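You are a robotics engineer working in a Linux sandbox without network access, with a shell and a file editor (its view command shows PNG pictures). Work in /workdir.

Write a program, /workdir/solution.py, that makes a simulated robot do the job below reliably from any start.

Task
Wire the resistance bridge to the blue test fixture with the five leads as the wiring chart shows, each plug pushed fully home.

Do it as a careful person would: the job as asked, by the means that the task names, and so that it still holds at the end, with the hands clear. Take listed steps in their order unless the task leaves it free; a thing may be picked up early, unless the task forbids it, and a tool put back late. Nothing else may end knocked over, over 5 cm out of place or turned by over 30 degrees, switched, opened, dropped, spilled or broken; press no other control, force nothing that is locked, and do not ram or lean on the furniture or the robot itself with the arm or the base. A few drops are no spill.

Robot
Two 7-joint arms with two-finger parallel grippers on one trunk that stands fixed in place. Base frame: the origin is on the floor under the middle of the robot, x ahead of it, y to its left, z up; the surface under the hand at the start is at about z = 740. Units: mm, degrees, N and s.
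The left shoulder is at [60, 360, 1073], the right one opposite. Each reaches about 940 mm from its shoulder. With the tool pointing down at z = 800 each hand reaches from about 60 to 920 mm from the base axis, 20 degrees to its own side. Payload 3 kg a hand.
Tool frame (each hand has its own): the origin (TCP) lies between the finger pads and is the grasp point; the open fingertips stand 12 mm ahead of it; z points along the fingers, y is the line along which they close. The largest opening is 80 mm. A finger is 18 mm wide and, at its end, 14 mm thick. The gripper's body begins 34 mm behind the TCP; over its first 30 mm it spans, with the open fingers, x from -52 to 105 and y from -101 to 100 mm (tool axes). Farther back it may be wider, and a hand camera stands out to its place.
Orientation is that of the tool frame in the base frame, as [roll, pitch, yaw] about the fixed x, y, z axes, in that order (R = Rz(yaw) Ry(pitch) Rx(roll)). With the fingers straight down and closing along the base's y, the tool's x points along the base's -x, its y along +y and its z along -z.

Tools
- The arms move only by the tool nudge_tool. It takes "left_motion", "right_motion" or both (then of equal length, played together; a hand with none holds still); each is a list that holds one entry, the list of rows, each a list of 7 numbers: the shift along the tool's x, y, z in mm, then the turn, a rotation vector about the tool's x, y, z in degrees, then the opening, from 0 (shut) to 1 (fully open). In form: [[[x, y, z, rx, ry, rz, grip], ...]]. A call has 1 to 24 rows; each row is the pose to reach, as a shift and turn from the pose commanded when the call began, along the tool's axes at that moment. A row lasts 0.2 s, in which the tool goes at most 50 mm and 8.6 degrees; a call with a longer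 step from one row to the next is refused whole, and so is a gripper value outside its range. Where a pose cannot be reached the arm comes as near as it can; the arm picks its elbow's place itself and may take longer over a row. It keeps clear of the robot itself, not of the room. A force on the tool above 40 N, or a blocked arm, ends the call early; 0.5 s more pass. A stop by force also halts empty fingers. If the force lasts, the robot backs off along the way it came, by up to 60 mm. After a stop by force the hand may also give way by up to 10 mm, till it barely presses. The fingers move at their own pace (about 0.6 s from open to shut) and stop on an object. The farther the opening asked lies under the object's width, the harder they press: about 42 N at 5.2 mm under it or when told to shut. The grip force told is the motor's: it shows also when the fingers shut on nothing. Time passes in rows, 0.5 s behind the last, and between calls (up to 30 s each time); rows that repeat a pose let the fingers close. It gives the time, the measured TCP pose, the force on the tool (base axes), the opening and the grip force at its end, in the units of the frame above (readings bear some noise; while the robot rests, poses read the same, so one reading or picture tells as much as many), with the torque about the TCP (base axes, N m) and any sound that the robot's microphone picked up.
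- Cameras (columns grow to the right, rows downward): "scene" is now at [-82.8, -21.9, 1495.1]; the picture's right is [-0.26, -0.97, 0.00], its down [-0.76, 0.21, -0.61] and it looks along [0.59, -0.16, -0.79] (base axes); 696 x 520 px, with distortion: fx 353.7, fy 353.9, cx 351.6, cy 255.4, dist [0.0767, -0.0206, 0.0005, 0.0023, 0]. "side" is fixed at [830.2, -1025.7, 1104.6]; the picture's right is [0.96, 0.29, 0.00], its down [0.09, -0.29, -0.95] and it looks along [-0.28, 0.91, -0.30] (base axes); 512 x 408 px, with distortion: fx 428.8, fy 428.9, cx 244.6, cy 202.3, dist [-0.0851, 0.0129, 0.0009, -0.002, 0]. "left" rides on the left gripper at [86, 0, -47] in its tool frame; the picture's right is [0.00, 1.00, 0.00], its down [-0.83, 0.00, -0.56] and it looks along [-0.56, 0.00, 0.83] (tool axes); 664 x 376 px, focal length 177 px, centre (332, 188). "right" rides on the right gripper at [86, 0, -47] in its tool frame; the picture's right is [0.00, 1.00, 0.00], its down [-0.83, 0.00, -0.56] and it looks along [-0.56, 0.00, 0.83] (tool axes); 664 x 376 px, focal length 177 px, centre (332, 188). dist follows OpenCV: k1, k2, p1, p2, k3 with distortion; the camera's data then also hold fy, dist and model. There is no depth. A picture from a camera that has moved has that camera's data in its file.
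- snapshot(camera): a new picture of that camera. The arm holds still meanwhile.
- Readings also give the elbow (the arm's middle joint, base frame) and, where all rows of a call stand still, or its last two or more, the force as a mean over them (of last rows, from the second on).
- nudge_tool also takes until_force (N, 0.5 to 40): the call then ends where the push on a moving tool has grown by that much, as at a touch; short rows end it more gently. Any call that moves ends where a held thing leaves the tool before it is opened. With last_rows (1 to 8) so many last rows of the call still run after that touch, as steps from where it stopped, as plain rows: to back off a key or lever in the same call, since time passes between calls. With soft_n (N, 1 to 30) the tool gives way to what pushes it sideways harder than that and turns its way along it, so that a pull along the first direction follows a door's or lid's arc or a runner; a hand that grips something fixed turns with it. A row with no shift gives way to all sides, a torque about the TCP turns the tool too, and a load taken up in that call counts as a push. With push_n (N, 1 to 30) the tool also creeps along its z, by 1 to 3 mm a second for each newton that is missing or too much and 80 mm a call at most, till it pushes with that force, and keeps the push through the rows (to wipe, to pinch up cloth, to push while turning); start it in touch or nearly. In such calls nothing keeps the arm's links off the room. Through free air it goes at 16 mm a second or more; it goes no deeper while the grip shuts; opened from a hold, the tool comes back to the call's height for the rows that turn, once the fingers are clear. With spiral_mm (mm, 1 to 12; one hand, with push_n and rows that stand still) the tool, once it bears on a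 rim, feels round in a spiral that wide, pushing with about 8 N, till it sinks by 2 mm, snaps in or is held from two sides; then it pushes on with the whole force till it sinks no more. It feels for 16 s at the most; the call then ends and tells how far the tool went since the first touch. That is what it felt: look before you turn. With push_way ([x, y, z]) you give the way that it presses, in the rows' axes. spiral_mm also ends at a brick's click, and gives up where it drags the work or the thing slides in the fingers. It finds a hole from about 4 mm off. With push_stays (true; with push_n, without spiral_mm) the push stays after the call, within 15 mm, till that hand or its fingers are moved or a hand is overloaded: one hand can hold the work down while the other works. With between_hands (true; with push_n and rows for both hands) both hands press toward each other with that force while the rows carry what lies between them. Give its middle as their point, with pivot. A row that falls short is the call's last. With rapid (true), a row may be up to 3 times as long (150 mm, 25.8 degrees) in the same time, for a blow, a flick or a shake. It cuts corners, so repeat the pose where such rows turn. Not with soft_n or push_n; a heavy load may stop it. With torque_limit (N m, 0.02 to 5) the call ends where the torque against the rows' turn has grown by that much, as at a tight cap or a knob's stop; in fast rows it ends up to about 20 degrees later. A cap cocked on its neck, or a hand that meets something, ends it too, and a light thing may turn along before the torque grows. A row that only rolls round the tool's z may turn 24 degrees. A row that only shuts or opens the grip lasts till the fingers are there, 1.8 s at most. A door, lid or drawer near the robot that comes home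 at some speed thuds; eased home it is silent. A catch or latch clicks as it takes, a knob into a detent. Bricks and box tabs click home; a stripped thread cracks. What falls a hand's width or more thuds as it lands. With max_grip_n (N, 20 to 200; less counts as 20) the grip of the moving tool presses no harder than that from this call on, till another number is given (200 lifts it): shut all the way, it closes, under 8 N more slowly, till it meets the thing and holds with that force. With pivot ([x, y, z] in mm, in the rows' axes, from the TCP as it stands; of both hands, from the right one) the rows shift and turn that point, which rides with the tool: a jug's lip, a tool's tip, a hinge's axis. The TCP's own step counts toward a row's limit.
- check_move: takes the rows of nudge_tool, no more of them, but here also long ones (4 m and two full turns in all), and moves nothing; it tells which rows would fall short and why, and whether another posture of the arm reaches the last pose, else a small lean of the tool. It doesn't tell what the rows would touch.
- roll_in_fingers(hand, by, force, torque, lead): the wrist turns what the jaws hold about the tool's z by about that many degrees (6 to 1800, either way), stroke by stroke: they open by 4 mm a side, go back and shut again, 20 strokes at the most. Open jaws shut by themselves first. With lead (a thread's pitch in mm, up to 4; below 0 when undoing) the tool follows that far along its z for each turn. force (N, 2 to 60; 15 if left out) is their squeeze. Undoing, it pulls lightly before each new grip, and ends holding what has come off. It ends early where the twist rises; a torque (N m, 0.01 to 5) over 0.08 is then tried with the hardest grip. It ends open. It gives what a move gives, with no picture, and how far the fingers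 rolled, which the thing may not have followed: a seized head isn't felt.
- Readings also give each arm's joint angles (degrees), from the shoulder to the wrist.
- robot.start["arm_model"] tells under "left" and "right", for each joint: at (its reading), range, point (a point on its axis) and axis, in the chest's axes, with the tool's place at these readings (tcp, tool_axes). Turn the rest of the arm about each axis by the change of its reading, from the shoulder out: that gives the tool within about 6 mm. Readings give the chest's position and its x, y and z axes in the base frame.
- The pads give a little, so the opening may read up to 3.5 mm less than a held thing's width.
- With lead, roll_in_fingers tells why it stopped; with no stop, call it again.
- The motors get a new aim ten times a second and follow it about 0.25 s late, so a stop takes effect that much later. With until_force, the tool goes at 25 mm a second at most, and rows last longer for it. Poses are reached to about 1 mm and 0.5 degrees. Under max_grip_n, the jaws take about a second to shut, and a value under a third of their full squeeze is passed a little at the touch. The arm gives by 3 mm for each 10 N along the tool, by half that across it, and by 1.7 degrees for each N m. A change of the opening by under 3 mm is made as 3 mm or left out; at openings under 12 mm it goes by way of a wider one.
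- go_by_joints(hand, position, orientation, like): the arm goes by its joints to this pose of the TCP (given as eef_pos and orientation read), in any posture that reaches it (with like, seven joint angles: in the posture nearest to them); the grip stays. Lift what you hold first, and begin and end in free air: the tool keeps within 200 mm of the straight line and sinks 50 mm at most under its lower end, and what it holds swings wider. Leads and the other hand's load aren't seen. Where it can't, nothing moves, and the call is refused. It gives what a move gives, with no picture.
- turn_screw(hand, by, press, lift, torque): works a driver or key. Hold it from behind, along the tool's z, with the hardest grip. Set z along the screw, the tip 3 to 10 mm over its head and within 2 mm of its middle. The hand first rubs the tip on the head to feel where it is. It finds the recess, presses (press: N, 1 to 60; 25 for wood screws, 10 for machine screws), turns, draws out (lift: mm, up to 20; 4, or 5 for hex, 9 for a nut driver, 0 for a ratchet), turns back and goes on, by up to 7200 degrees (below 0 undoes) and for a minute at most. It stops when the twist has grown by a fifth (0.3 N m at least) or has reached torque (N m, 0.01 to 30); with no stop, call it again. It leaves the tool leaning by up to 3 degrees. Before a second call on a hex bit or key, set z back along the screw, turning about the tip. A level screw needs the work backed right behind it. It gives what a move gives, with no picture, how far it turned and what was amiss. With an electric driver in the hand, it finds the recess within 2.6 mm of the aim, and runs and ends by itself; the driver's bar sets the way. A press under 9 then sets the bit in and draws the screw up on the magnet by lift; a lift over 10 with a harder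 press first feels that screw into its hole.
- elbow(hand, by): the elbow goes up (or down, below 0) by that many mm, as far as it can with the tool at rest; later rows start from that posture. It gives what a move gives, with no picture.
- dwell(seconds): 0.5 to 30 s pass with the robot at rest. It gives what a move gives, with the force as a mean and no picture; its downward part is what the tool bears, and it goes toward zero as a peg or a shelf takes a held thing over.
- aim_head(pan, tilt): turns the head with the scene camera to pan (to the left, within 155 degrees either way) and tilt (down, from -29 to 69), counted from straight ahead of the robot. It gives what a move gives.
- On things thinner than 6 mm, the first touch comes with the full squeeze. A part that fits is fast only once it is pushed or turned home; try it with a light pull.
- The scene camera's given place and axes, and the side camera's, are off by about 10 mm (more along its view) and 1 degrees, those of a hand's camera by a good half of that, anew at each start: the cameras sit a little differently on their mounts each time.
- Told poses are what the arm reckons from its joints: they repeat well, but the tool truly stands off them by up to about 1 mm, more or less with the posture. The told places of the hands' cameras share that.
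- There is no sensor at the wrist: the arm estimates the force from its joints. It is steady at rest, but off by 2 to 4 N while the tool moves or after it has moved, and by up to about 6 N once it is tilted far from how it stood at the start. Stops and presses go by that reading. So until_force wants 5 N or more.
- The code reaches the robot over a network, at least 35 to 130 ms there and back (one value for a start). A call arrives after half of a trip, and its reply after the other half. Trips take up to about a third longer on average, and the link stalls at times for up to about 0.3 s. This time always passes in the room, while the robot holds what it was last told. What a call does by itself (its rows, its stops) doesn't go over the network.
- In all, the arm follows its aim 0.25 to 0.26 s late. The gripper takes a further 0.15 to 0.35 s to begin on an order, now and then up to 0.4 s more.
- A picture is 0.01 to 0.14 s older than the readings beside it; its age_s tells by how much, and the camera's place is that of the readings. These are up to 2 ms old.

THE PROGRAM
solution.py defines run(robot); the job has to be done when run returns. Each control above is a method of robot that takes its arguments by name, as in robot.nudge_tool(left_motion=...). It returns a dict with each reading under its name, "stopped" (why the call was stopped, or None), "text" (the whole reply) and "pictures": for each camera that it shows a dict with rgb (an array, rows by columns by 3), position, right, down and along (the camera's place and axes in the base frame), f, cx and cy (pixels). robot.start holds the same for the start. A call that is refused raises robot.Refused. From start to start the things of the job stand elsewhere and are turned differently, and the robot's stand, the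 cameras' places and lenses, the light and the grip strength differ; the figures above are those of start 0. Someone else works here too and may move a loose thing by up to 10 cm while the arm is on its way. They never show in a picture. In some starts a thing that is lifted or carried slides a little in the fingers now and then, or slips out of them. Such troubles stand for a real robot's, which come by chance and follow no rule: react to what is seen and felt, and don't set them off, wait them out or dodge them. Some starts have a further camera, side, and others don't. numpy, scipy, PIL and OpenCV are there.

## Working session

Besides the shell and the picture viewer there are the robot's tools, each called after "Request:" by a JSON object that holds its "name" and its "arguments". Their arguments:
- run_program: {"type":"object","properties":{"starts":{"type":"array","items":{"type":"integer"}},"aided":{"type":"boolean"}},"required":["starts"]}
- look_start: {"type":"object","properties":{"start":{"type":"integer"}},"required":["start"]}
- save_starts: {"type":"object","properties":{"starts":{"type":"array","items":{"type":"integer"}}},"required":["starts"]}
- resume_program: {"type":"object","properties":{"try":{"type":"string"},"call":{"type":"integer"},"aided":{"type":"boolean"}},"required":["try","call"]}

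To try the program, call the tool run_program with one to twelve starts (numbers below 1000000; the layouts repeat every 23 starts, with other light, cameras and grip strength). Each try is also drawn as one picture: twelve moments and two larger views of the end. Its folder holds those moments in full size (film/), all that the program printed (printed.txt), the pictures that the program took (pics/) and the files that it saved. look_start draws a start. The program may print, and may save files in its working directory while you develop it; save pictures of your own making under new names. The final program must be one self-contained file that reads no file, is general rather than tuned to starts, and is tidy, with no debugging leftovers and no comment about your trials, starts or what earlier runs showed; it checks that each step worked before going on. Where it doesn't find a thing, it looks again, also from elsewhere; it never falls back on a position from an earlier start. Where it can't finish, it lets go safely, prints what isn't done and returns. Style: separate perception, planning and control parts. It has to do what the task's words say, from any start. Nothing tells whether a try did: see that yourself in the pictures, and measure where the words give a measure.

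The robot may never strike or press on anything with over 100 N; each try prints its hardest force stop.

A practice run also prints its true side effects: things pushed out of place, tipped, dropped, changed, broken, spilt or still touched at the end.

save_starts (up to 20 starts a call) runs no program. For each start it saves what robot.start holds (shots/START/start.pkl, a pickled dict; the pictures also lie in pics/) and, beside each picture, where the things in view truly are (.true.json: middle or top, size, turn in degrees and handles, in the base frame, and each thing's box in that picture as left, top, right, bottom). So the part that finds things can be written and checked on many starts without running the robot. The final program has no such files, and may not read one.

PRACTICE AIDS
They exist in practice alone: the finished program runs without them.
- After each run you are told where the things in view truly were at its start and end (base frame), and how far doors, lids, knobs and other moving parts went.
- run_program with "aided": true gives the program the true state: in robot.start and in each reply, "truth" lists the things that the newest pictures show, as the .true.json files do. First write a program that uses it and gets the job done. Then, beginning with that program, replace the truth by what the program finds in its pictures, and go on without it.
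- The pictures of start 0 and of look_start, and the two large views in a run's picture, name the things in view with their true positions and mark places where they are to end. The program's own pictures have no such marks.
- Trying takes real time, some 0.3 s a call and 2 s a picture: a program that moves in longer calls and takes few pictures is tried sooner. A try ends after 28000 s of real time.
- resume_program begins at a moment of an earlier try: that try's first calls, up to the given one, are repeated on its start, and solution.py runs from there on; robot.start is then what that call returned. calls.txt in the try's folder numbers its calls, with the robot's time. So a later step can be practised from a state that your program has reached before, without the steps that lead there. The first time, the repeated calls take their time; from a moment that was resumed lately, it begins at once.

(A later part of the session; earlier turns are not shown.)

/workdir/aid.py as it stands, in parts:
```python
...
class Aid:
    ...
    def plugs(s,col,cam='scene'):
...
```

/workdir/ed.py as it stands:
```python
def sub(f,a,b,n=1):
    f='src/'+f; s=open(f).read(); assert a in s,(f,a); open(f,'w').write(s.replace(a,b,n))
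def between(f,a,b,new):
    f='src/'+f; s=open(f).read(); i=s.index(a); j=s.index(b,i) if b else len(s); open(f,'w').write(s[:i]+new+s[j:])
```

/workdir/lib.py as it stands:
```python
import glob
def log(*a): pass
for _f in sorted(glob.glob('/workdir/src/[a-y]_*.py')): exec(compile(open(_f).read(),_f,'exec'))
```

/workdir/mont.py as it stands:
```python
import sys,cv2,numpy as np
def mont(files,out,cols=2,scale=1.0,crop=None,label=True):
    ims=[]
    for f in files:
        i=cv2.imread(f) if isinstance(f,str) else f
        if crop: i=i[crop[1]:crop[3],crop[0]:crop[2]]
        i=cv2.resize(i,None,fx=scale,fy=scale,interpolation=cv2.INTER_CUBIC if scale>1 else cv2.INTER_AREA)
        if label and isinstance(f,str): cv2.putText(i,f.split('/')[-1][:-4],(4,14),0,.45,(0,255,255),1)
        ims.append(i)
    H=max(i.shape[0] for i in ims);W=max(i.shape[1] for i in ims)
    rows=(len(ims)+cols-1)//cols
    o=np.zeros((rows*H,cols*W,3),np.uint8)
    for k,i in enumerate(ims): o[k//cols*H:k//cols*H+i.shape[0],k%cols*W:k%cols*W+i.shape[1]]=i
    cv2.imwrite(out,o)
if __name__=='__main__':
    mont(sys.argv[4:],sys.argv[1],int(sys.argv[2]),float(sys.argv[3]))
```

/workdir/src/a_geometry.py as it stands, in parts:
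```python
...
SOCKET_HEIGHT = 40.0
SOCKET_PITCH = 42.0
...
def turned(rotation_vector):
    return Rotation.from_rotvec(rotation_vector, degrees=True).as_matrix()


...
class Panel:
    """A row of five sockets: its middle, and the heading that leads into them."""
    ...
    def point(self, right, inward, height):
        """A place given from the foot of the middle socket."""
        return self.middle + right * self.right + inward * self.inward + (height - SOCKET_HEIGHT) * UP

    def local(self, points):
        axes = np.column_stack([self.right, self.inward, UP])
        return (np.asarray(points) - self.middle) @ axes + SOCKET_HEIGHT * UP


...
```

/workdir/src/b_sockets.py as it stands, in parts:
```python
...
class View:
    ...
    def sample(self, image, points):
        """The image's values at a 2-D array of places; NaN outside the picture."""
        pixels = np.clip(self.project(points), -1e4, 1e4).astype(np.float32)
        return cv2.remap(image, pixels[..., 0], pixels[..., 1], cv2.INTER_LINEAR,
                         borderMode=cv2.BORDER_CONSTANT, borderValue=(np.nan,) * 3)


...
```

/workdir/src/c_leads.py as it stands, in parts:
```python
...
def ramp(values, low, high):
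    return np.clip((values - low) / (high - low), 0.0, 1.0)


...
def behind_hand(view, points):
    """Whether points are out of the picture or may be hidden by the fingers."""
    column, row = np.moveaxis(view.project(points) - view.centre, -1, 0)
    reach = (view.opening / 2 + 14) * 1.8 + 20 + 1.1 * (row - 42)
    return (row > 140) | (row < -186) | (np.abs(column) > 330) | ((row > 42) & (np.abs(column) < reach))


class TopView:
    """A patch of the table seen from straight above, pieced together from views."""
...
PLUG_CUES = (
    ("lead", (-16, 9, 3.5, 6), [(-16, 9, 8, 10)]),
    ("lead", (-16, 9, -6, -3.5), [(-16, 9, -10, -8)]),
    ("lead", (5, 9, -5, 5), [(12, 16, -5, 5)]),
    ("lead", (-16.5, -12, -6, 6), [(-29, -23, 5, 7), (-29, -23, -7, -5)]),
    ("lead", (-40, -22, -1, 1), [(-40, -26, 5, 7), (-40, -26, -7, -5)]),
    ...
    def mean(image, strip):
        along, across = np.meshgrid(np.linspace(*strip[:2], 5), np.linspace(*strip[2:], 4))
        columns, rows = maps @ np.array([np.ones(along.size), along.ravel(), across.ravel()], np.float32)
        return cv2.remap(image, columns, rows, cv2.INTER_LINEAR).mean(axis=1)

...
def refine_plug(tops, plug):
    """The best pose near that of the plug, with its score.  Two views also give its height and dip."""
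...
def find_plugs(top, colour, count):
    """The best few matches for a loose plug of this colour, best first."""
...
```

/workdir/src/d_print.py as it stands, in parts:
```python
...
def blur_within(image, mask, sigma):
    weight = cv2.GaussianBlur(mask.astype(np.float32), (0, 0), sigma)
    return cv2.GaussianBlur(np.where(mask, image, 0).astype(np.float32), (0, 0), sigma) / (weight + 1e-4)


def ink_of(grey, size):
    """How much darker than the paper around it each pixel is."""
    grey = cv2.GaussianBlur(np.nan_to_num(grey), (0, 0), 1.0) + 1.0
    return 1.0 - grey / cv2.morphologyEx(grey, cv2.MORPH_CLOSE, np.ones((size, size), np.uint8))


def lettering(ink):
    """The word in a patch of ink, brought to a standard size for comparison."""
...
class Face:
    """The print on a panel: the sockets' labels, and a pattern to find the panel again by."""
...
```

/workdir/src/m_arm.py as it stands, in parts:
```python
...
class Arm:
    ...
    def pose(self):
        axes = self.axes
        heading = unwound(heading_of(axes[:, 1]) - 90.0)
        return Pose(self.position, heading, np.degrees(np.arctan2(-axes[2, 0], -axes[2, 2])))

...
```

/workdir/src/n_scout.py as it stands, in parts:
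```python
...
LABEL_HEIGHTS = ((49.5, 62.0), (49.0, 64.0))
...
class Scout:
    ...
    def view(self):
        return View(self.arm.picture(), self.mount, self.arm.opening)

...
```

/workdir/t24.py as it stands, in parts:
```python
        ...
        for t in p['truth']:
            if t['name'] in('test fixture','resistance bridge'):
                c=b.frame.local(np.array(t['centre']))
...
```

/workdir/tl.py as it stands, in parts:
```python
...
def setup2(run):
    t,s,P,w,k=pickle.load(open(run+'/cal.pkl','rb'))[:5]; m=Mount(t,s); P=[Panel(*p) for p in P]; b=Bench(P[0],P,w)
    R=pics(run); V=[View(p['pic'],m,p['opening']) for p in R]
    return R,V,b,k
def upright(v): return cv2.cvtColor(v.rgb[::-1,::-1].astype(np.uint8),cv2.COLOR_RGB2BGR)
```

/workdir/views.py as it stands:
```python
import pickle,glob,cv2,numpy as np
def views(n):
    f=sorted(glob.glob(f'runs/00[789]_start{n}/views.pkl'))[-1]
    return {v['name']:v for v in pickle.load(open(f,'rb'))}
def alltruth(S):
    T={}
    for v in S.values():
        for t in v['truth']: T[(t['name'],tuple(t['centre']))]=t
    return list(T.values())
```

View /workdir/v/a.png

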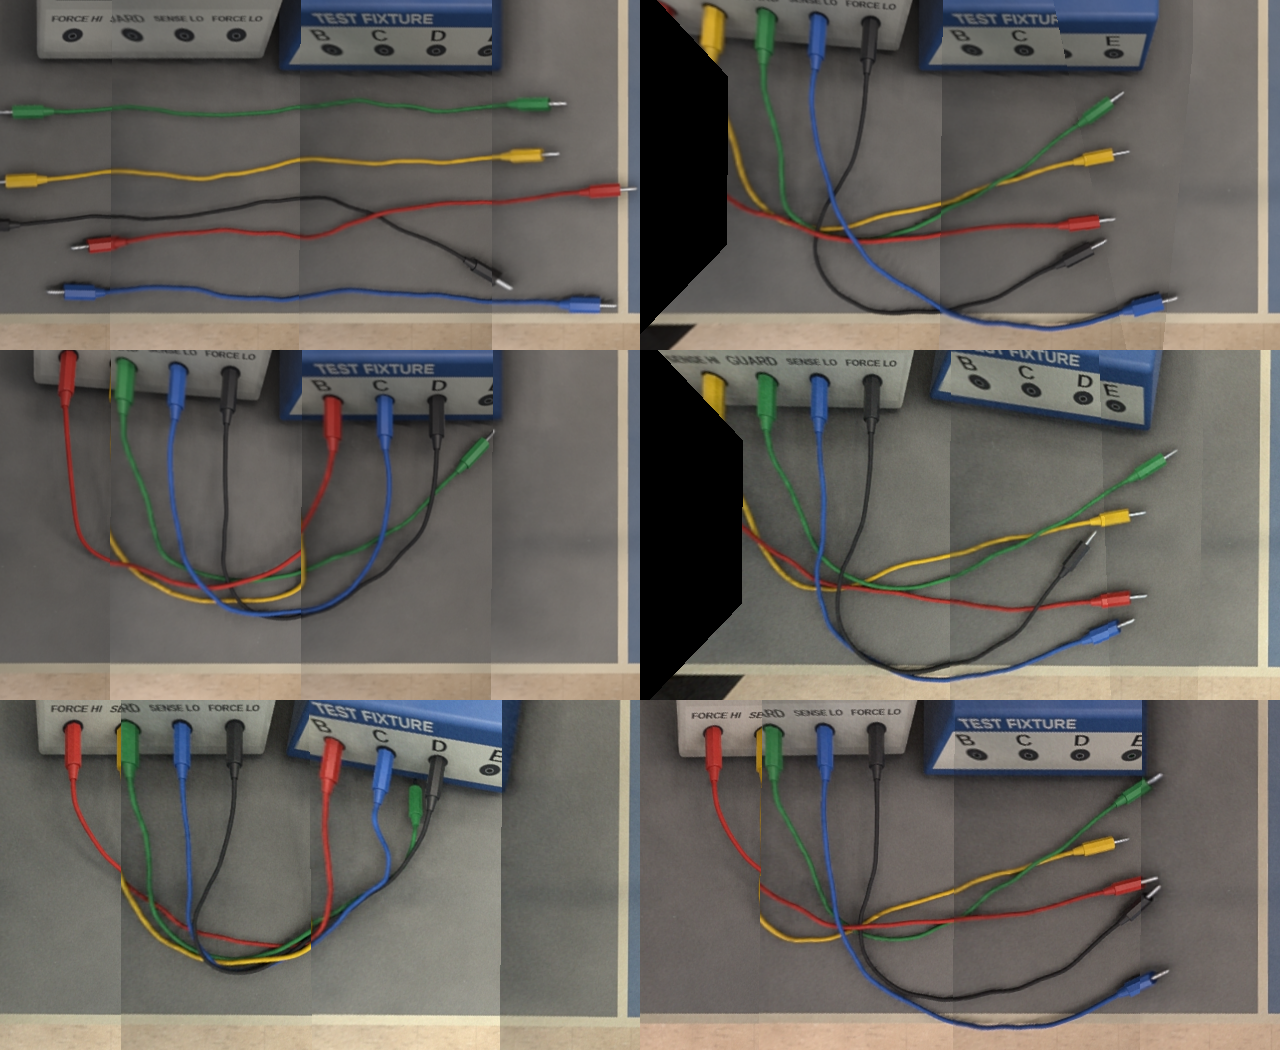

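```bash
cd /workdir; python - <<'E'
import sys; sys.argv=['x']
from tl import *
R,V,b,k=setup2('runs/017_start73'); R2,V2,b2,k=setup2('runs/017_start76')
print([ (i,p['by']) for i,p in enumerate(R2)][-4:], [ (i,p['by']) for i,p in enumerate(R)][-8:])
mont([upright(V[123]),upright(V[124]),upright(V2[-2]),upright(V2[-1]),upright(V2[83]),upright(V2[74])],'v/a.png',2)
E
```

```text
[(82, ['look', 'measure']), (83, ['insert', 'insert']), (84, ['look', 'seated']), (85, ['look', 'seated'])] [(120, ['look', 'measure']), (121, ['insert', 'insert']), (122, ['look', 'seated']), (123, ['look', 'seated']), (124, ['look', 'look_down']), (125, ['look', 'measure']), (126, ['look', 'look_down']), (127, ['look', 'measure'])]
```

View /workdir/v/a.png

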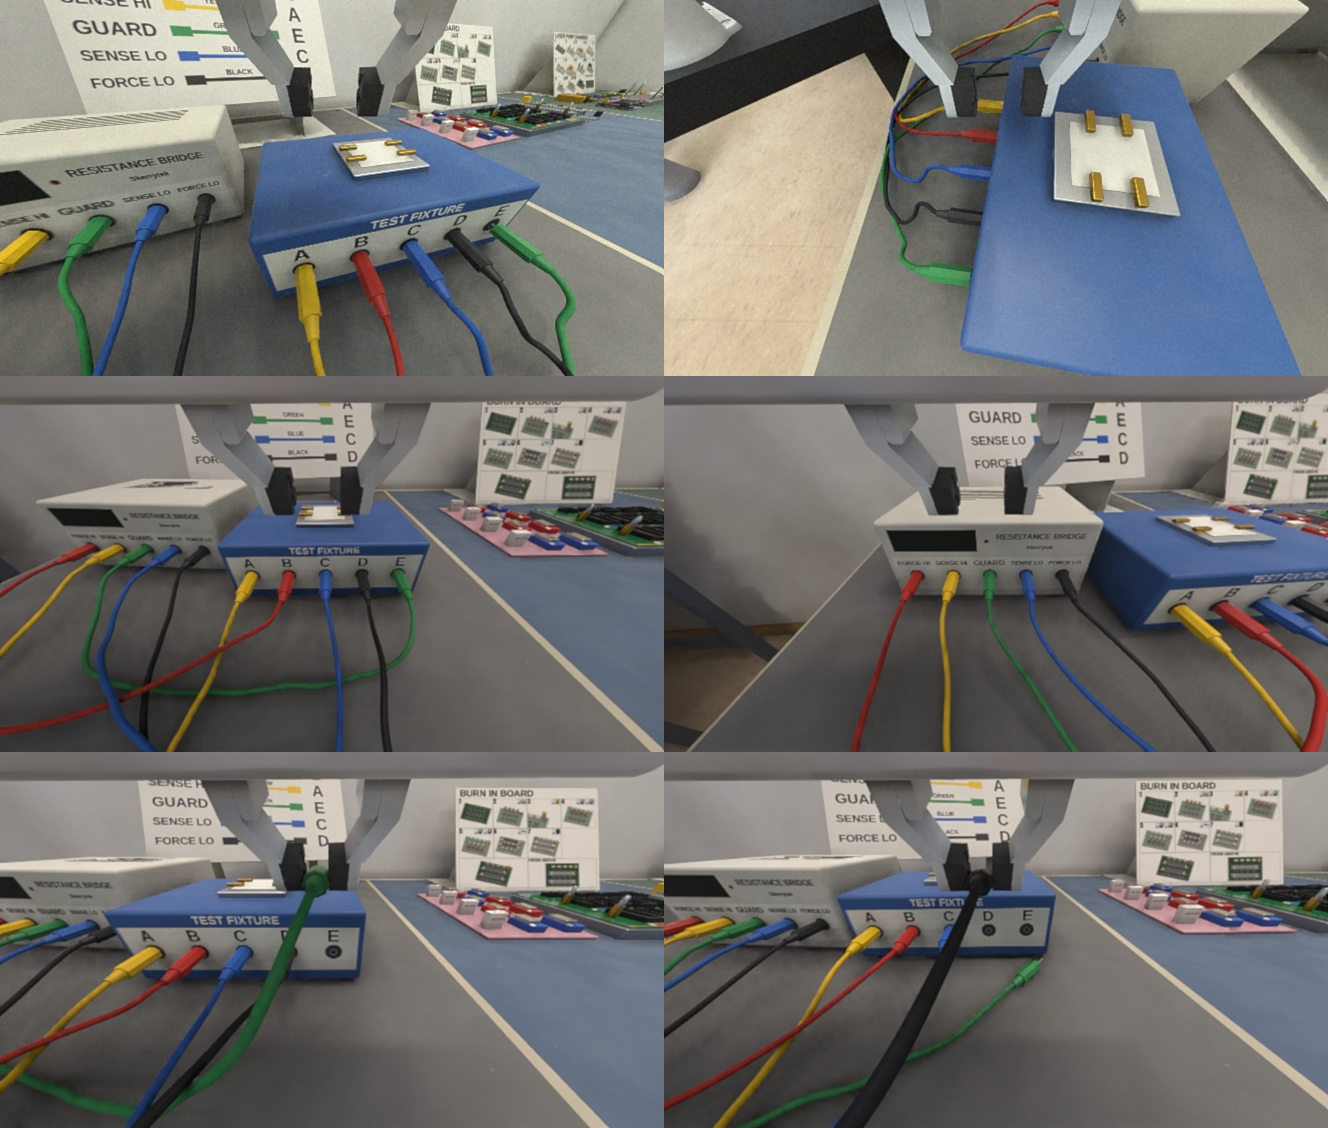

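```bash
cd /workdir; python - <<'E'
from ed import *
between('d_print.py','    HALF_WIDTH = 108.0','def chart_bars','''    HALF_WIDTH = 108.0
    HEIGHTS = np.arange(27.0, 67.0)

    def __init__(self, view, panel, label_heights):
        self.pattern, _ = self.strip(view, panel, 0.0)
        rights, heights = np.arange(-20.5, 20.6, 0.25), np.arange(*label_heights[::-1], -0.25)
        self.labels = [lettering(ink_of(view.sample(view.grey, panel.point(
            (index - 2) * SOCKET_PITCH + rights[None, :, None], 0.0, heights[:, None, None])), 31))
            for index in range(5)]

    def strip(self, view, panel, margin):
        """The fine detail of a panel's print, seen square on at 1 mm a pixel, and where it shows."""
        rights = np.arange(-self.HALF_WIDTH - margin, self.HALF_WIDTH + margin + 0.5)
        places = panel.point(rights[None, :, None], 0.0, self.HEIGHTS[:, None, None])
        rgb = np.nan_to_num(view.sample(view.rgb, places)) + 1.0
        plain = ~behind_hand(view, places) & (rgb.min(axis=-1) > 0.55 * rgb.max(axis=-1))
        grey = rgb.mean(axis=-1)
        detail = blur_within(grey, plain, 1.0) / (blur_within(grey, plain, 5.0) + 1.0) - 1.0
        return np.where(plain, np.clip(detail, -0.3, 0.3), 0.0).astype(np.float32), plain.astype(np.float32)

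    def uncovered(self, plugged):
        """The part of the pattern that plugs in these sockets leave in view."""
        sockets = np.round(np.arange(-self.HALF_WIDTH, self.HALF_WIDTH + 0.5) / SOCKET_PITCH).clip(-2, 2) + 2
        return ~(np.isin(sockets, plugged) & (self.HEIGHTS[:, None] < SOCKET_HEIGHT + 11))

    def match(self, view, panel, margin, uncovered):
        """The panel shifted along its row to where the pattern fits best, after the score."""
        strip, plain = self.strip(view, panel, margin)
        pattern = self.pattern * uncovered
        overlap, seen, own = (cv2.matchTemplate(image, weights, cv2.TM_CCORR)[0] for image, weights in (
            (strip, pattern), (strip ** 2, uncovered.astype(np.float32)), (plain, pattern ** 2)))
        floor = 0.1 * (pattern ** 2).sum()
        scores = overlap / np.sqrt((seen + floor) * (own + floor))
        peak = int(np.argmax(scores[1:-1])) + 1
        before, top, after = scores[peak - 1:peak + 2]
        shift = peak - margin + np.clip((before - after) / (2 * (before - 2 * top + after) - 1e-9), -1, 1)
        return float(top), Panel(panel.middle + shift * panel.right, panel.heading)

    def locate(self, view, panel, reach, plugged):
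        """The score and pose of the best match within about that many mm before or behind the known pose."""
        step, count, margin = min(reach / 2, 6.0), max(2, int(reach / 6)), 110
        uncovered = self.uncovered(plugged)
        while step > 0.4:
            trials = [Panel(panel.middle + depth * step * panel.inward, panel.heading + twist * step * 0.7)
                      for depth in range(-count, count + 1) for twist in range(-min(count, 6), min(count, 6) + 1)]
            score, panel = max((self.match(view, trial, margin, uncovered) for trial in trials),
                               key=lambda pair: pair[0])
            step, count, margin = step / 2, 1, 8
        return score, panel


''')
E
cat > t26.py <<'E'
from tl import *
for run in sys.argv[1:]:
    R,V,b,k=setup2('runs/'+run); faces=[Face(V[k-2+i],b.panels[i],LABEL_HEIGHTS[i]) for i in (0,1)]
    names=('resistance bridge','test fixture'); first={}; now={}; known=list(b.panels); plugs={}
    for i,p in enumerate(R):
        for t in p['truth']:
            if t['name'] in names:
                n=names.index(t['name']); now[n]=(np.array(t['centre'],float),t['yaw']); first.setdefault(n,now[n])
            if 'banana' in t['name'] and abs(t['centre'][2]-780)<3: plugs[t['name'],tuple(np.round(np.array(t['centre'])/3))]=np.array(t['centre'])
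        if not(p['by'][0]=='insert' or p['by'][1]=='seated'): continue
        true=[]
        for n in (0,1):
            d=now[n][1]-first[n][1]; true.append(Panel(now[n][0]+turned([0,0,d])@(b.panels[n].middle-first[n][0]),b.panels[n].heading+d))
        n=int(np.argmin([abs(q.local(V[i].position)[0]) for q in true]))
        pl=sorted({int(round(true[n].local(c)[0]/42))+2 for c in plugs.values() if abs(true[n].local(c)[0])<100})
        t0=time.time(); s,q=faces[n].locate(V[i],known[n],8,pl); s2,q2=faces[n].locate(V[i],known[n],110,pl)
        alt=max(faces[n].match(V[i],Panel(q2.middle+d*q2.right,q2.heading),6,faces[n].uncovered(pl))[0] for d in(-42,42))
        print(i,p['by'][0][:3],n,len(pl),'near %.2f'%s,true[n].local(q.middle)[:2],'%.1f'%(q.heading-true[n].heading),'| far %.2f'%s2,true[n].local(q2.middle)[:2],'%.1f'%(q2.heading-true[n].heading),'alt %.2f'%alt,'%.1fs'%(time.time()-t0))
        known[n]=true[n]
E
python t26.py 017_start73 017_start76
```

```text
14 ins 0 0 near 0.68 [ 1.8 -0.5] -0.4 | far 0.68 [ 1.8 -0.8] -0.5 alt 0.59 3.3s
17 ins 0 1 near 0.84 [ 1.2 -1. ] -0.4 | far 0.84 [ 1.  -0.8] -0.5 alt 0.71 3.3s
25 ins 0 2 near 0.84 [ 1.3 -0.5] 0.4 | far 0.84 [ 1.4 -0.7] 0.5 alt 0.68 3.3s
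33 ins 0 3 near 0.87 [ 1.2 -0.5] 0.4 | far 0.87 [1.3 0. ] 0.5 alt 0.63 3.4s
36 ins 0 4 near 0.84 [ 1.7 -0.9] 1.0 | far 0.84 [ 1.7 -0.7] 1.0 alt 0.45 3.4s
44 ins 1 0 near 0.84 [0.1 0.5] -0.4 | far 0.84 [0.1 0.7] -0.5 alt 0.67 3.7s
45 loo 1 0 near 0.83 [0.7 1. ] 0.6 | far 0.83 [0.8 0.8] 1.0 alt 0.66 3.6s
48 ins 1 0 near 0.83 [0.9 0.5] 0.7 | far 0.83 [0.9 0.8] 0.5 alt 0.74 3.5s
56 ins 1 1 near 0.82 [-0.2  0.5] 0.0 | far 0.81 [-0.4  0. ] 0.1 alt 0.63 3.6s
59 ins 1 2 near 0.81 [-0.3  1.5] 0.0 | far 0.81 [-0.3  1.5] 0.0 alt 0.64 3.7s
60 loo 1 2 near 0.84 [1.1 0.3] 1.0 | far 0.84 [1.1 0.3] 1.0 alt 0.67 3.4s
63 ins 1 2 near 0.84 [1.4 0.6] 1.4 | far 0.84 [1.5 0.8] 1.6 alt 0.65 3.4s
77 ins 1 3 near 0.44 [0.8 7.6] -5.0 | far 0.65 [1.1 0. ] 1.0 alt 0.45 3.5s
104 ins 1 5 near 0.70 [-3.7  4. ] 1.3 | far 0.72 [-1.9  1.8] 0.7 alt 0.48 3.4s
105 loo 1 5 near 0.78 [ 0.  -0.7] 0.3 | far 0.78 [-0.1 -0.2] -0.1 alt 0.47 3.4s
108 ins 1 5 near 0.75 [-0.7  2. ] 0.7 | far 0.74 [-0.5  1.5] 0.5 alt 0.42 3.6s
109 loo 1 5 near 0.78 [ 0.3 -0.7] 0.3 | far 0.78 [ 0.1 -0.5] -0.1 alt 0.47 3.5s
112 ins 1 5 near 0.76 [-1.  2.] 1.0 | far 0.76 [-0.7  1.5] 1.1 alt 0.51 3.5s
113 loo 1 5 near 0.69 [-0.1 -0.5] 0.0 | far 0.69 [-0.1 -0. ] 0.0 alt 0.42 3.8s
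114 loo 1 5 near 0.75 [-0.5  0.4] 0.3 | far 0.75 [-0.6  0.4] -0.1 alt 0.43 3.9s
117 ins 1 5 near 0.77 [-0.8  1. ] 1.1 | far 0.76 [-1.   1.5] 1.1 alt 0.46 3.8s
118 loo 1 5 near 0.77 [-0.6 -0.4] 0.0 | far 0.77 [-0.6 -0.4] 0.0 alt 0.46 3.7s
121 ins 1 5 near 0.77 [-0.3  1. ] 0.7 | far 0.77 [-0.2  0.7] 0.5 alt 0.50 3.7s
122 loo 1 5 near 0.70 [ 0.6 -0.5] 0.4 | far 0.70 [0.6 0. ] 0.5 alt 0.39 3.7s
123 loo 1 5 near 0.28 [-54.3  85.4] -20.7 | far 0.35 [-70.3  41.2] 8.0 alt 0.27 3.7s
14 ins 0 0 near 0.69 [ 0.2 -0. ] 0.0 | far 0.69 [ 0.2 -0. ] 0.0 alt 0.57 3.5s
17 ins 0 1 near 0.87 [ 0.4 -0. ] 0.0 | far 0.87 [ 0.4 -0. ] 0.0 alt 0.75 3.6s
18 loo 0 1 near 0.88 [0.4 0. ] 0.0 | far 0.88 [0.4 0. ] 0.0 alt 0.79 3.5s
22 ins 0 1 near 0.87 [ 0.1 -0.5] -0.4 | far 0.87 [0. 0.] 0.0 alt 0.74 3.4s
30 ins 0 2 near 0.83 [-0.2  0.8] 0.0 | far 0.83 [-0.2  0.8] 0.0 alt 0.67 3.5s
33 ins 0 3 near 0.87 [-0.3  0.1] -0.4 | far 0.87 [-0.3  0.1] -0.5 alt 0.72 3.4s
36 ins 0 4 near 0.79 [0.3 0. ] -0.4 | far 0.79 [ 0.1 -0.7] -0.5 alt 0.55 3.4s
37 loo 0 4 near 0.84 [ 0.7 -0. ] 0.2 | far 0.84 [ 0.6 -0.2] -0.2 alt 0.45 3.5s
40 ins 0 4 near 0.82 [ 0.4 -1. ] 0.0 | far 0.82 [ 0.4 -0.8] 0.0 alt 0.57 3.5s
41 loo 0 4 near 0.84 [ 0.1 -0.3] -0.0 | far 0.83 [ 0.2 -0.6] -0.1 alt 0.45 3.5s
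44 ins 0 4 near 0.70 [ 0. -1.] 0.4 | far 0.70 [-0.  -0.8] 0.0 alt 0.56 3.5s
45 loo 0 4 near 0.84 [-0.2  0.2] -0.0 | far 0.84 [-0.2  0.1] -0.0 alt 0.45 3.6s
48 ins 0 4 near 0.84 [ 0.2 -0. ] 0.0 | far 0.84 [ 0.2 -0. ] 0.0 alt 0.58 3.6s
56 ins 1 0 near 0.87 [-0.4  0. ] 0.0 | far 0.87 [-0.4  0. ] 0.0 alt 0.65 3.5s
68 ins 1 1 near 0.86 [-0.5 -0. ] 0.0 | far 0.86 [-0.5 -0. ] 0.0 alt 0.63 3.5s
71 ins 1 2 near 0.86 [-0.3  1. ] 0.0 | far 0.85 [-0.3  0.8] 0.0 alt 0.58 3.6s
74 ins 1 3 near 0.75 [-0.3  0.5] 0.0 | far 0.75 [-0.3  0.7] 0.0 alt 0.42 3.6s
83 ins 1 4 near 0.22 [-101.8   28.2] 2.4 | far 0.84 [0.  0.7] 0.0 alt 0.40 3.6s
84 loo 1 5 near 0.81 [0.2 0.8] 0.4 | far 0.81 [0.3 0.8] 0.5 alt 0.46 3.6s
85 loo 0 5 near 0.81 [-0.7 -0.4] -0.4 | far 0.80 [-0.7 -0.7] -0.5 alt 0.62 3.5s
```

```bash
cd /workdir; python - <<'E'
from ed import *
sub('d_print.py','''        step, count, margin = min(reach / 2, 6.0), max(2, int(reach / 6)), 110
        uncovered = self.uncovered(plugged)
        while step > 0.4:
            trials = [Panel(panel.middle + depth * step * panel.inward, panel.heading + twist * step * 0.7)
                      for depth in range(-count, count + 1) for twist in range(-min(count, 6), min(count, 6) + 1)]''','''        step, count, margin, uncovered = 3.5, int(reach / 3.5), 110, self.uncovered(plugged)
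        while step > 0.4:
            trials = [Panel(panel.middle + depth * step * panel.inward, panel.heading + twist * step * 0.7)
                      for depth in range(-count, count + 1) for twist in range(-min(count, 8), min(count, 8) + 1)]''')
sub('d_print.py','''        scores = overlap / np.sqrt((seen + floor) * (own + floor))
''','''        scores = overlap / np.sqrt((seen + floor) * (own + floor))
        scores -= 0.04 * ramp(np.abs(np.arange(len(scores)) - margin), 15, 30)
''')
E
cat > t27.py <<'E'
from tl import *
import lib
FULL=PLUG_CUES
for run in sys.argv[1:]:
    R,V,b,k=setup2('runs/'+run)
    for i,p in enumerate(R):
        if p['by'][1]!='measure': continue
        def around(v,place,reach):
            r,n,_=b.frame.local(place); return TopView([v],b,(r-reach,max(n-reach,-320)),(r+reach,n+reach),1.0)
        j=i-1
        P=[t for t in R[j]['truth'] if 'banana' in t['name'] and t['centre'][2]<765]
        best=None
        for t in P:
            c=np.array(t['centre'],float); d=np.linalg.norm(b.frame.local(c)[:2]+[25,0]-b.frame.local(V[j].position)[:2])
            if best is None or d<best[0]: best=(d,t,c)
        if best is None: continue
        d,t,c=best; col=t['name'].split()[0]
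        top=around(V[j],c,60); pl=find_plugs(top,col,1)
        if not pl or np.linalg.norm(pl[0].middle-c)>12: continue
        side=around(V[i],c,70); out=[]
        for cues in (FULL,FULL[:4]+FULL[5:]):
            lib.PLUG_CUES=cues; m=refine_plug([top,side],pl[0]); out.append('%5.1f %4.1f'%(m.dip,m.middle[2]-b.table-6.5))
        lib.PLUG_CUES=FULL
        print(i,col[:4].ljust(4),'true tilt',t['tilt']-90,t['foot_top_z'],'|',' | '.join(out))
E
python t27.py 017_start73 017_start76 017_start79 | column -c 200;  python t26.py 017_start73 | tail -2
```

```text
122 loo 1 5 near 0.70 [ 0.6 -0.4] 0.3 | far 0.70 [ 0.6 -0.4] 0.3 alt 0.39 8.1s
123 loo 1 5 near 0.28 [-54.   84.9] -20.0 | far 0.78 [ 0.9 -1. ] 0.5 alt 0.49 7.9sbash: column: command not found
numpy/_core/fromnumeric.py:3860: RuntimeWarning: Mean of empty slice.
  return _methods._mean(a, axis=axis, dtype=dtype,
numpy/_core/_methods.py:144: RuntimeWarning: invalid value encountered in divide
  ret = ret.dtype.type(ret / rcount)
/workdir/src/c_leads.py:58: RuntimeWarning: invalid value encountered in cast
  ground = cv2.medianBlur(np.clip(mat, 1, 255).astype(np.uint8), 2 * int(25 / self.step) + 1)
/workdir/src/c_leads.py:59: RuntimeWarning: divide by zero encountered in log
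  shares["black"] = np.clip(np.log(ground / lightest) / 0.35, -0.2, 2.0)
/workdir/src/c_leads.py:60: RuntimeWarning: divide by zero encountered in divide
  shares["pin"] = np.clip(np.log(darkest / ground) / 0.5, -0.4, 1.5)
Exception ignored on flushing sys.stdout:
BrokenPipeError: [Errno 32] Broken pipe
```

```bash
cd /workdir; python t27.py 017_start73 017_start76 017_start79 2>/dev/null | paste - - 
```

```text
13 blac true tilt 0 [740.0, 753.0] |  -5.2  0.5 |  -4.7  0.5	16 blue true tilt 0 [740.0, 753.0] |  -1.8  2.5 |  -1.6  2.5
24 gree true tilt 0 [738.0, 755.0] |  -1.8  0.9 |  -1.8  0.8	32 yell true tilt 0 [740.0, 753.0] |  -1.8  1.4 |  -1.2  1.2
35 red  true tilt 0 [740.0, 753.0] |  -1.8  1.9 |  -0.7  2.0	47 yell true tilt 0 [739.0, 754.0] |  -2.3  0.1 |  -2.5  0.1
55 red  true tilt 0 [739.0, 754.0] |  -1.2 -0.4 |  -1.2 -0.4	58 blue true tilt 0 [739.0, 754.0] |  -2.3  1.1 |  -2.3  1.1
62 blue true tilt -3 [737.0, 758.0] |   1.1  1.0 |   1.2  1.2	103 gree true tilt -14 [733.0, 765.0] |  12.2  3.3 |  12.8  3.3
107 gree true tilt -15 [733.0, 765.0] |  12.8  2.6 |  12.2  2.4	111 gree true tilt -15 [733.0, 765.0] |  12.9  2.2 |  12.9  2.2
116 gree true tilt -14 [733.0, 765.0] |  11.0  2.9 |  11.0  2.9	120 gree true tilt -14 [733.0, 765.0] |  12.2  3.5 |  12.2  3.4
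13 blac true tilt 0 [740.0, 753.0] |  -6.0 -0.3 |  -6.0 -0.2	16 blue true tilt 0 [740.0, 753.0] |  -3.0 -0.2 |  -2.3 -0.0
21 blue true tilt -4 [738.0, 758.0] |   3.5  1.2 |   2.5  1.0	29 gree true tilt -1 [739.0, 754.0] |  -1.2  0.4 |  -1.8  0.2
32 yell true tilt 0 [740.0, 753.0] |  -2.3  0.7 |  -1.8  0.9	35 red  true tilt 0 [739.0, 754.0] |  -2.3  0.7 |  -2.3  0.7
39 red  true tilt 0 [739.0, 754.0] |  -0.7  0.9 |  -1.2  0.8	43 red  true tilt 0 [739.0, 754.0] |  -1.2  0.9 |  -1.7  0.7
47 red  true tilt 0 [739.0, 754.0] |  -0.5  0.9 |  -1.8  0.7	63 red  true tilt 0 [737.0, 756.0] |  -0.7 -0.3 |  -1.2 -0.5
65 red  true tilt 0 [737.0, 756.0] |  -0.5  0.3 |  -1.8  0.1	67 red  true tilt 0 [738.0, 755.0] |  -0.7  0.4 |  -1.2  0.4
70 blue true tilt 0 [738.0, 756.0] |  -2.3  0.0 |  -1.8 -0.1	73 blac true tilt 0 [739.0, 754.0] |  -5.8 -1.5 |  -5.8 -1.3
82 gree true tilt 0 [737.0, 756.0] |  -1.2  0.9 |  -1.2  1.0	13 blac true tilt 0 [740.0, 753.0] |  -7.0 -0.3 |  -5.8  0.1
16 blue true tilt 0 [740.0, 753.0] |  -2.3 -1.1 |  -2.3 -1.1	21 blue true tilt -7 [737.0, 760.0] |   5.2  2.0 |   4.7  2.0
29 gree true tilt -3 [738.0, 756.0] |   0.5 -1.2 |   1.1 -1.1	36 red  true tilt 0 [739.0, 754.0] |   1.6 -1.9 |   1.6 -1.9
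44 red  true tilt 0 [739.0, 754.0] |  -1.8 -0.2 |  -1.8 -0.2	76 yell true tilt -5 [736.0, 759.0] |   4.0  1.3 |   4.0  1.3
80 yell true tilt -6 [736.0, 759.0] |   4.2  1.8 |   4.7  1.8	84 yell true tilt -6 [736.0, 760.0] |   4.0  2.2 |   3.5  2.4
87 red  true tilt 0 [739.0, 754.0] |  -2.8 -0.4 |  -2.3 -0.4	90 blue true tilt 0 [737.0, 756.0] |  -2.3 -1.1 |  -1.8 -1.0
104 blac true tilt 0 [739.0, 754.0] |  -7.7 -1.4 |  -7.5 -1.2	107 gree true tilt 0 [739.0, 754.0] |  -1.8 -0.0 |  -2.3 -0.1
```

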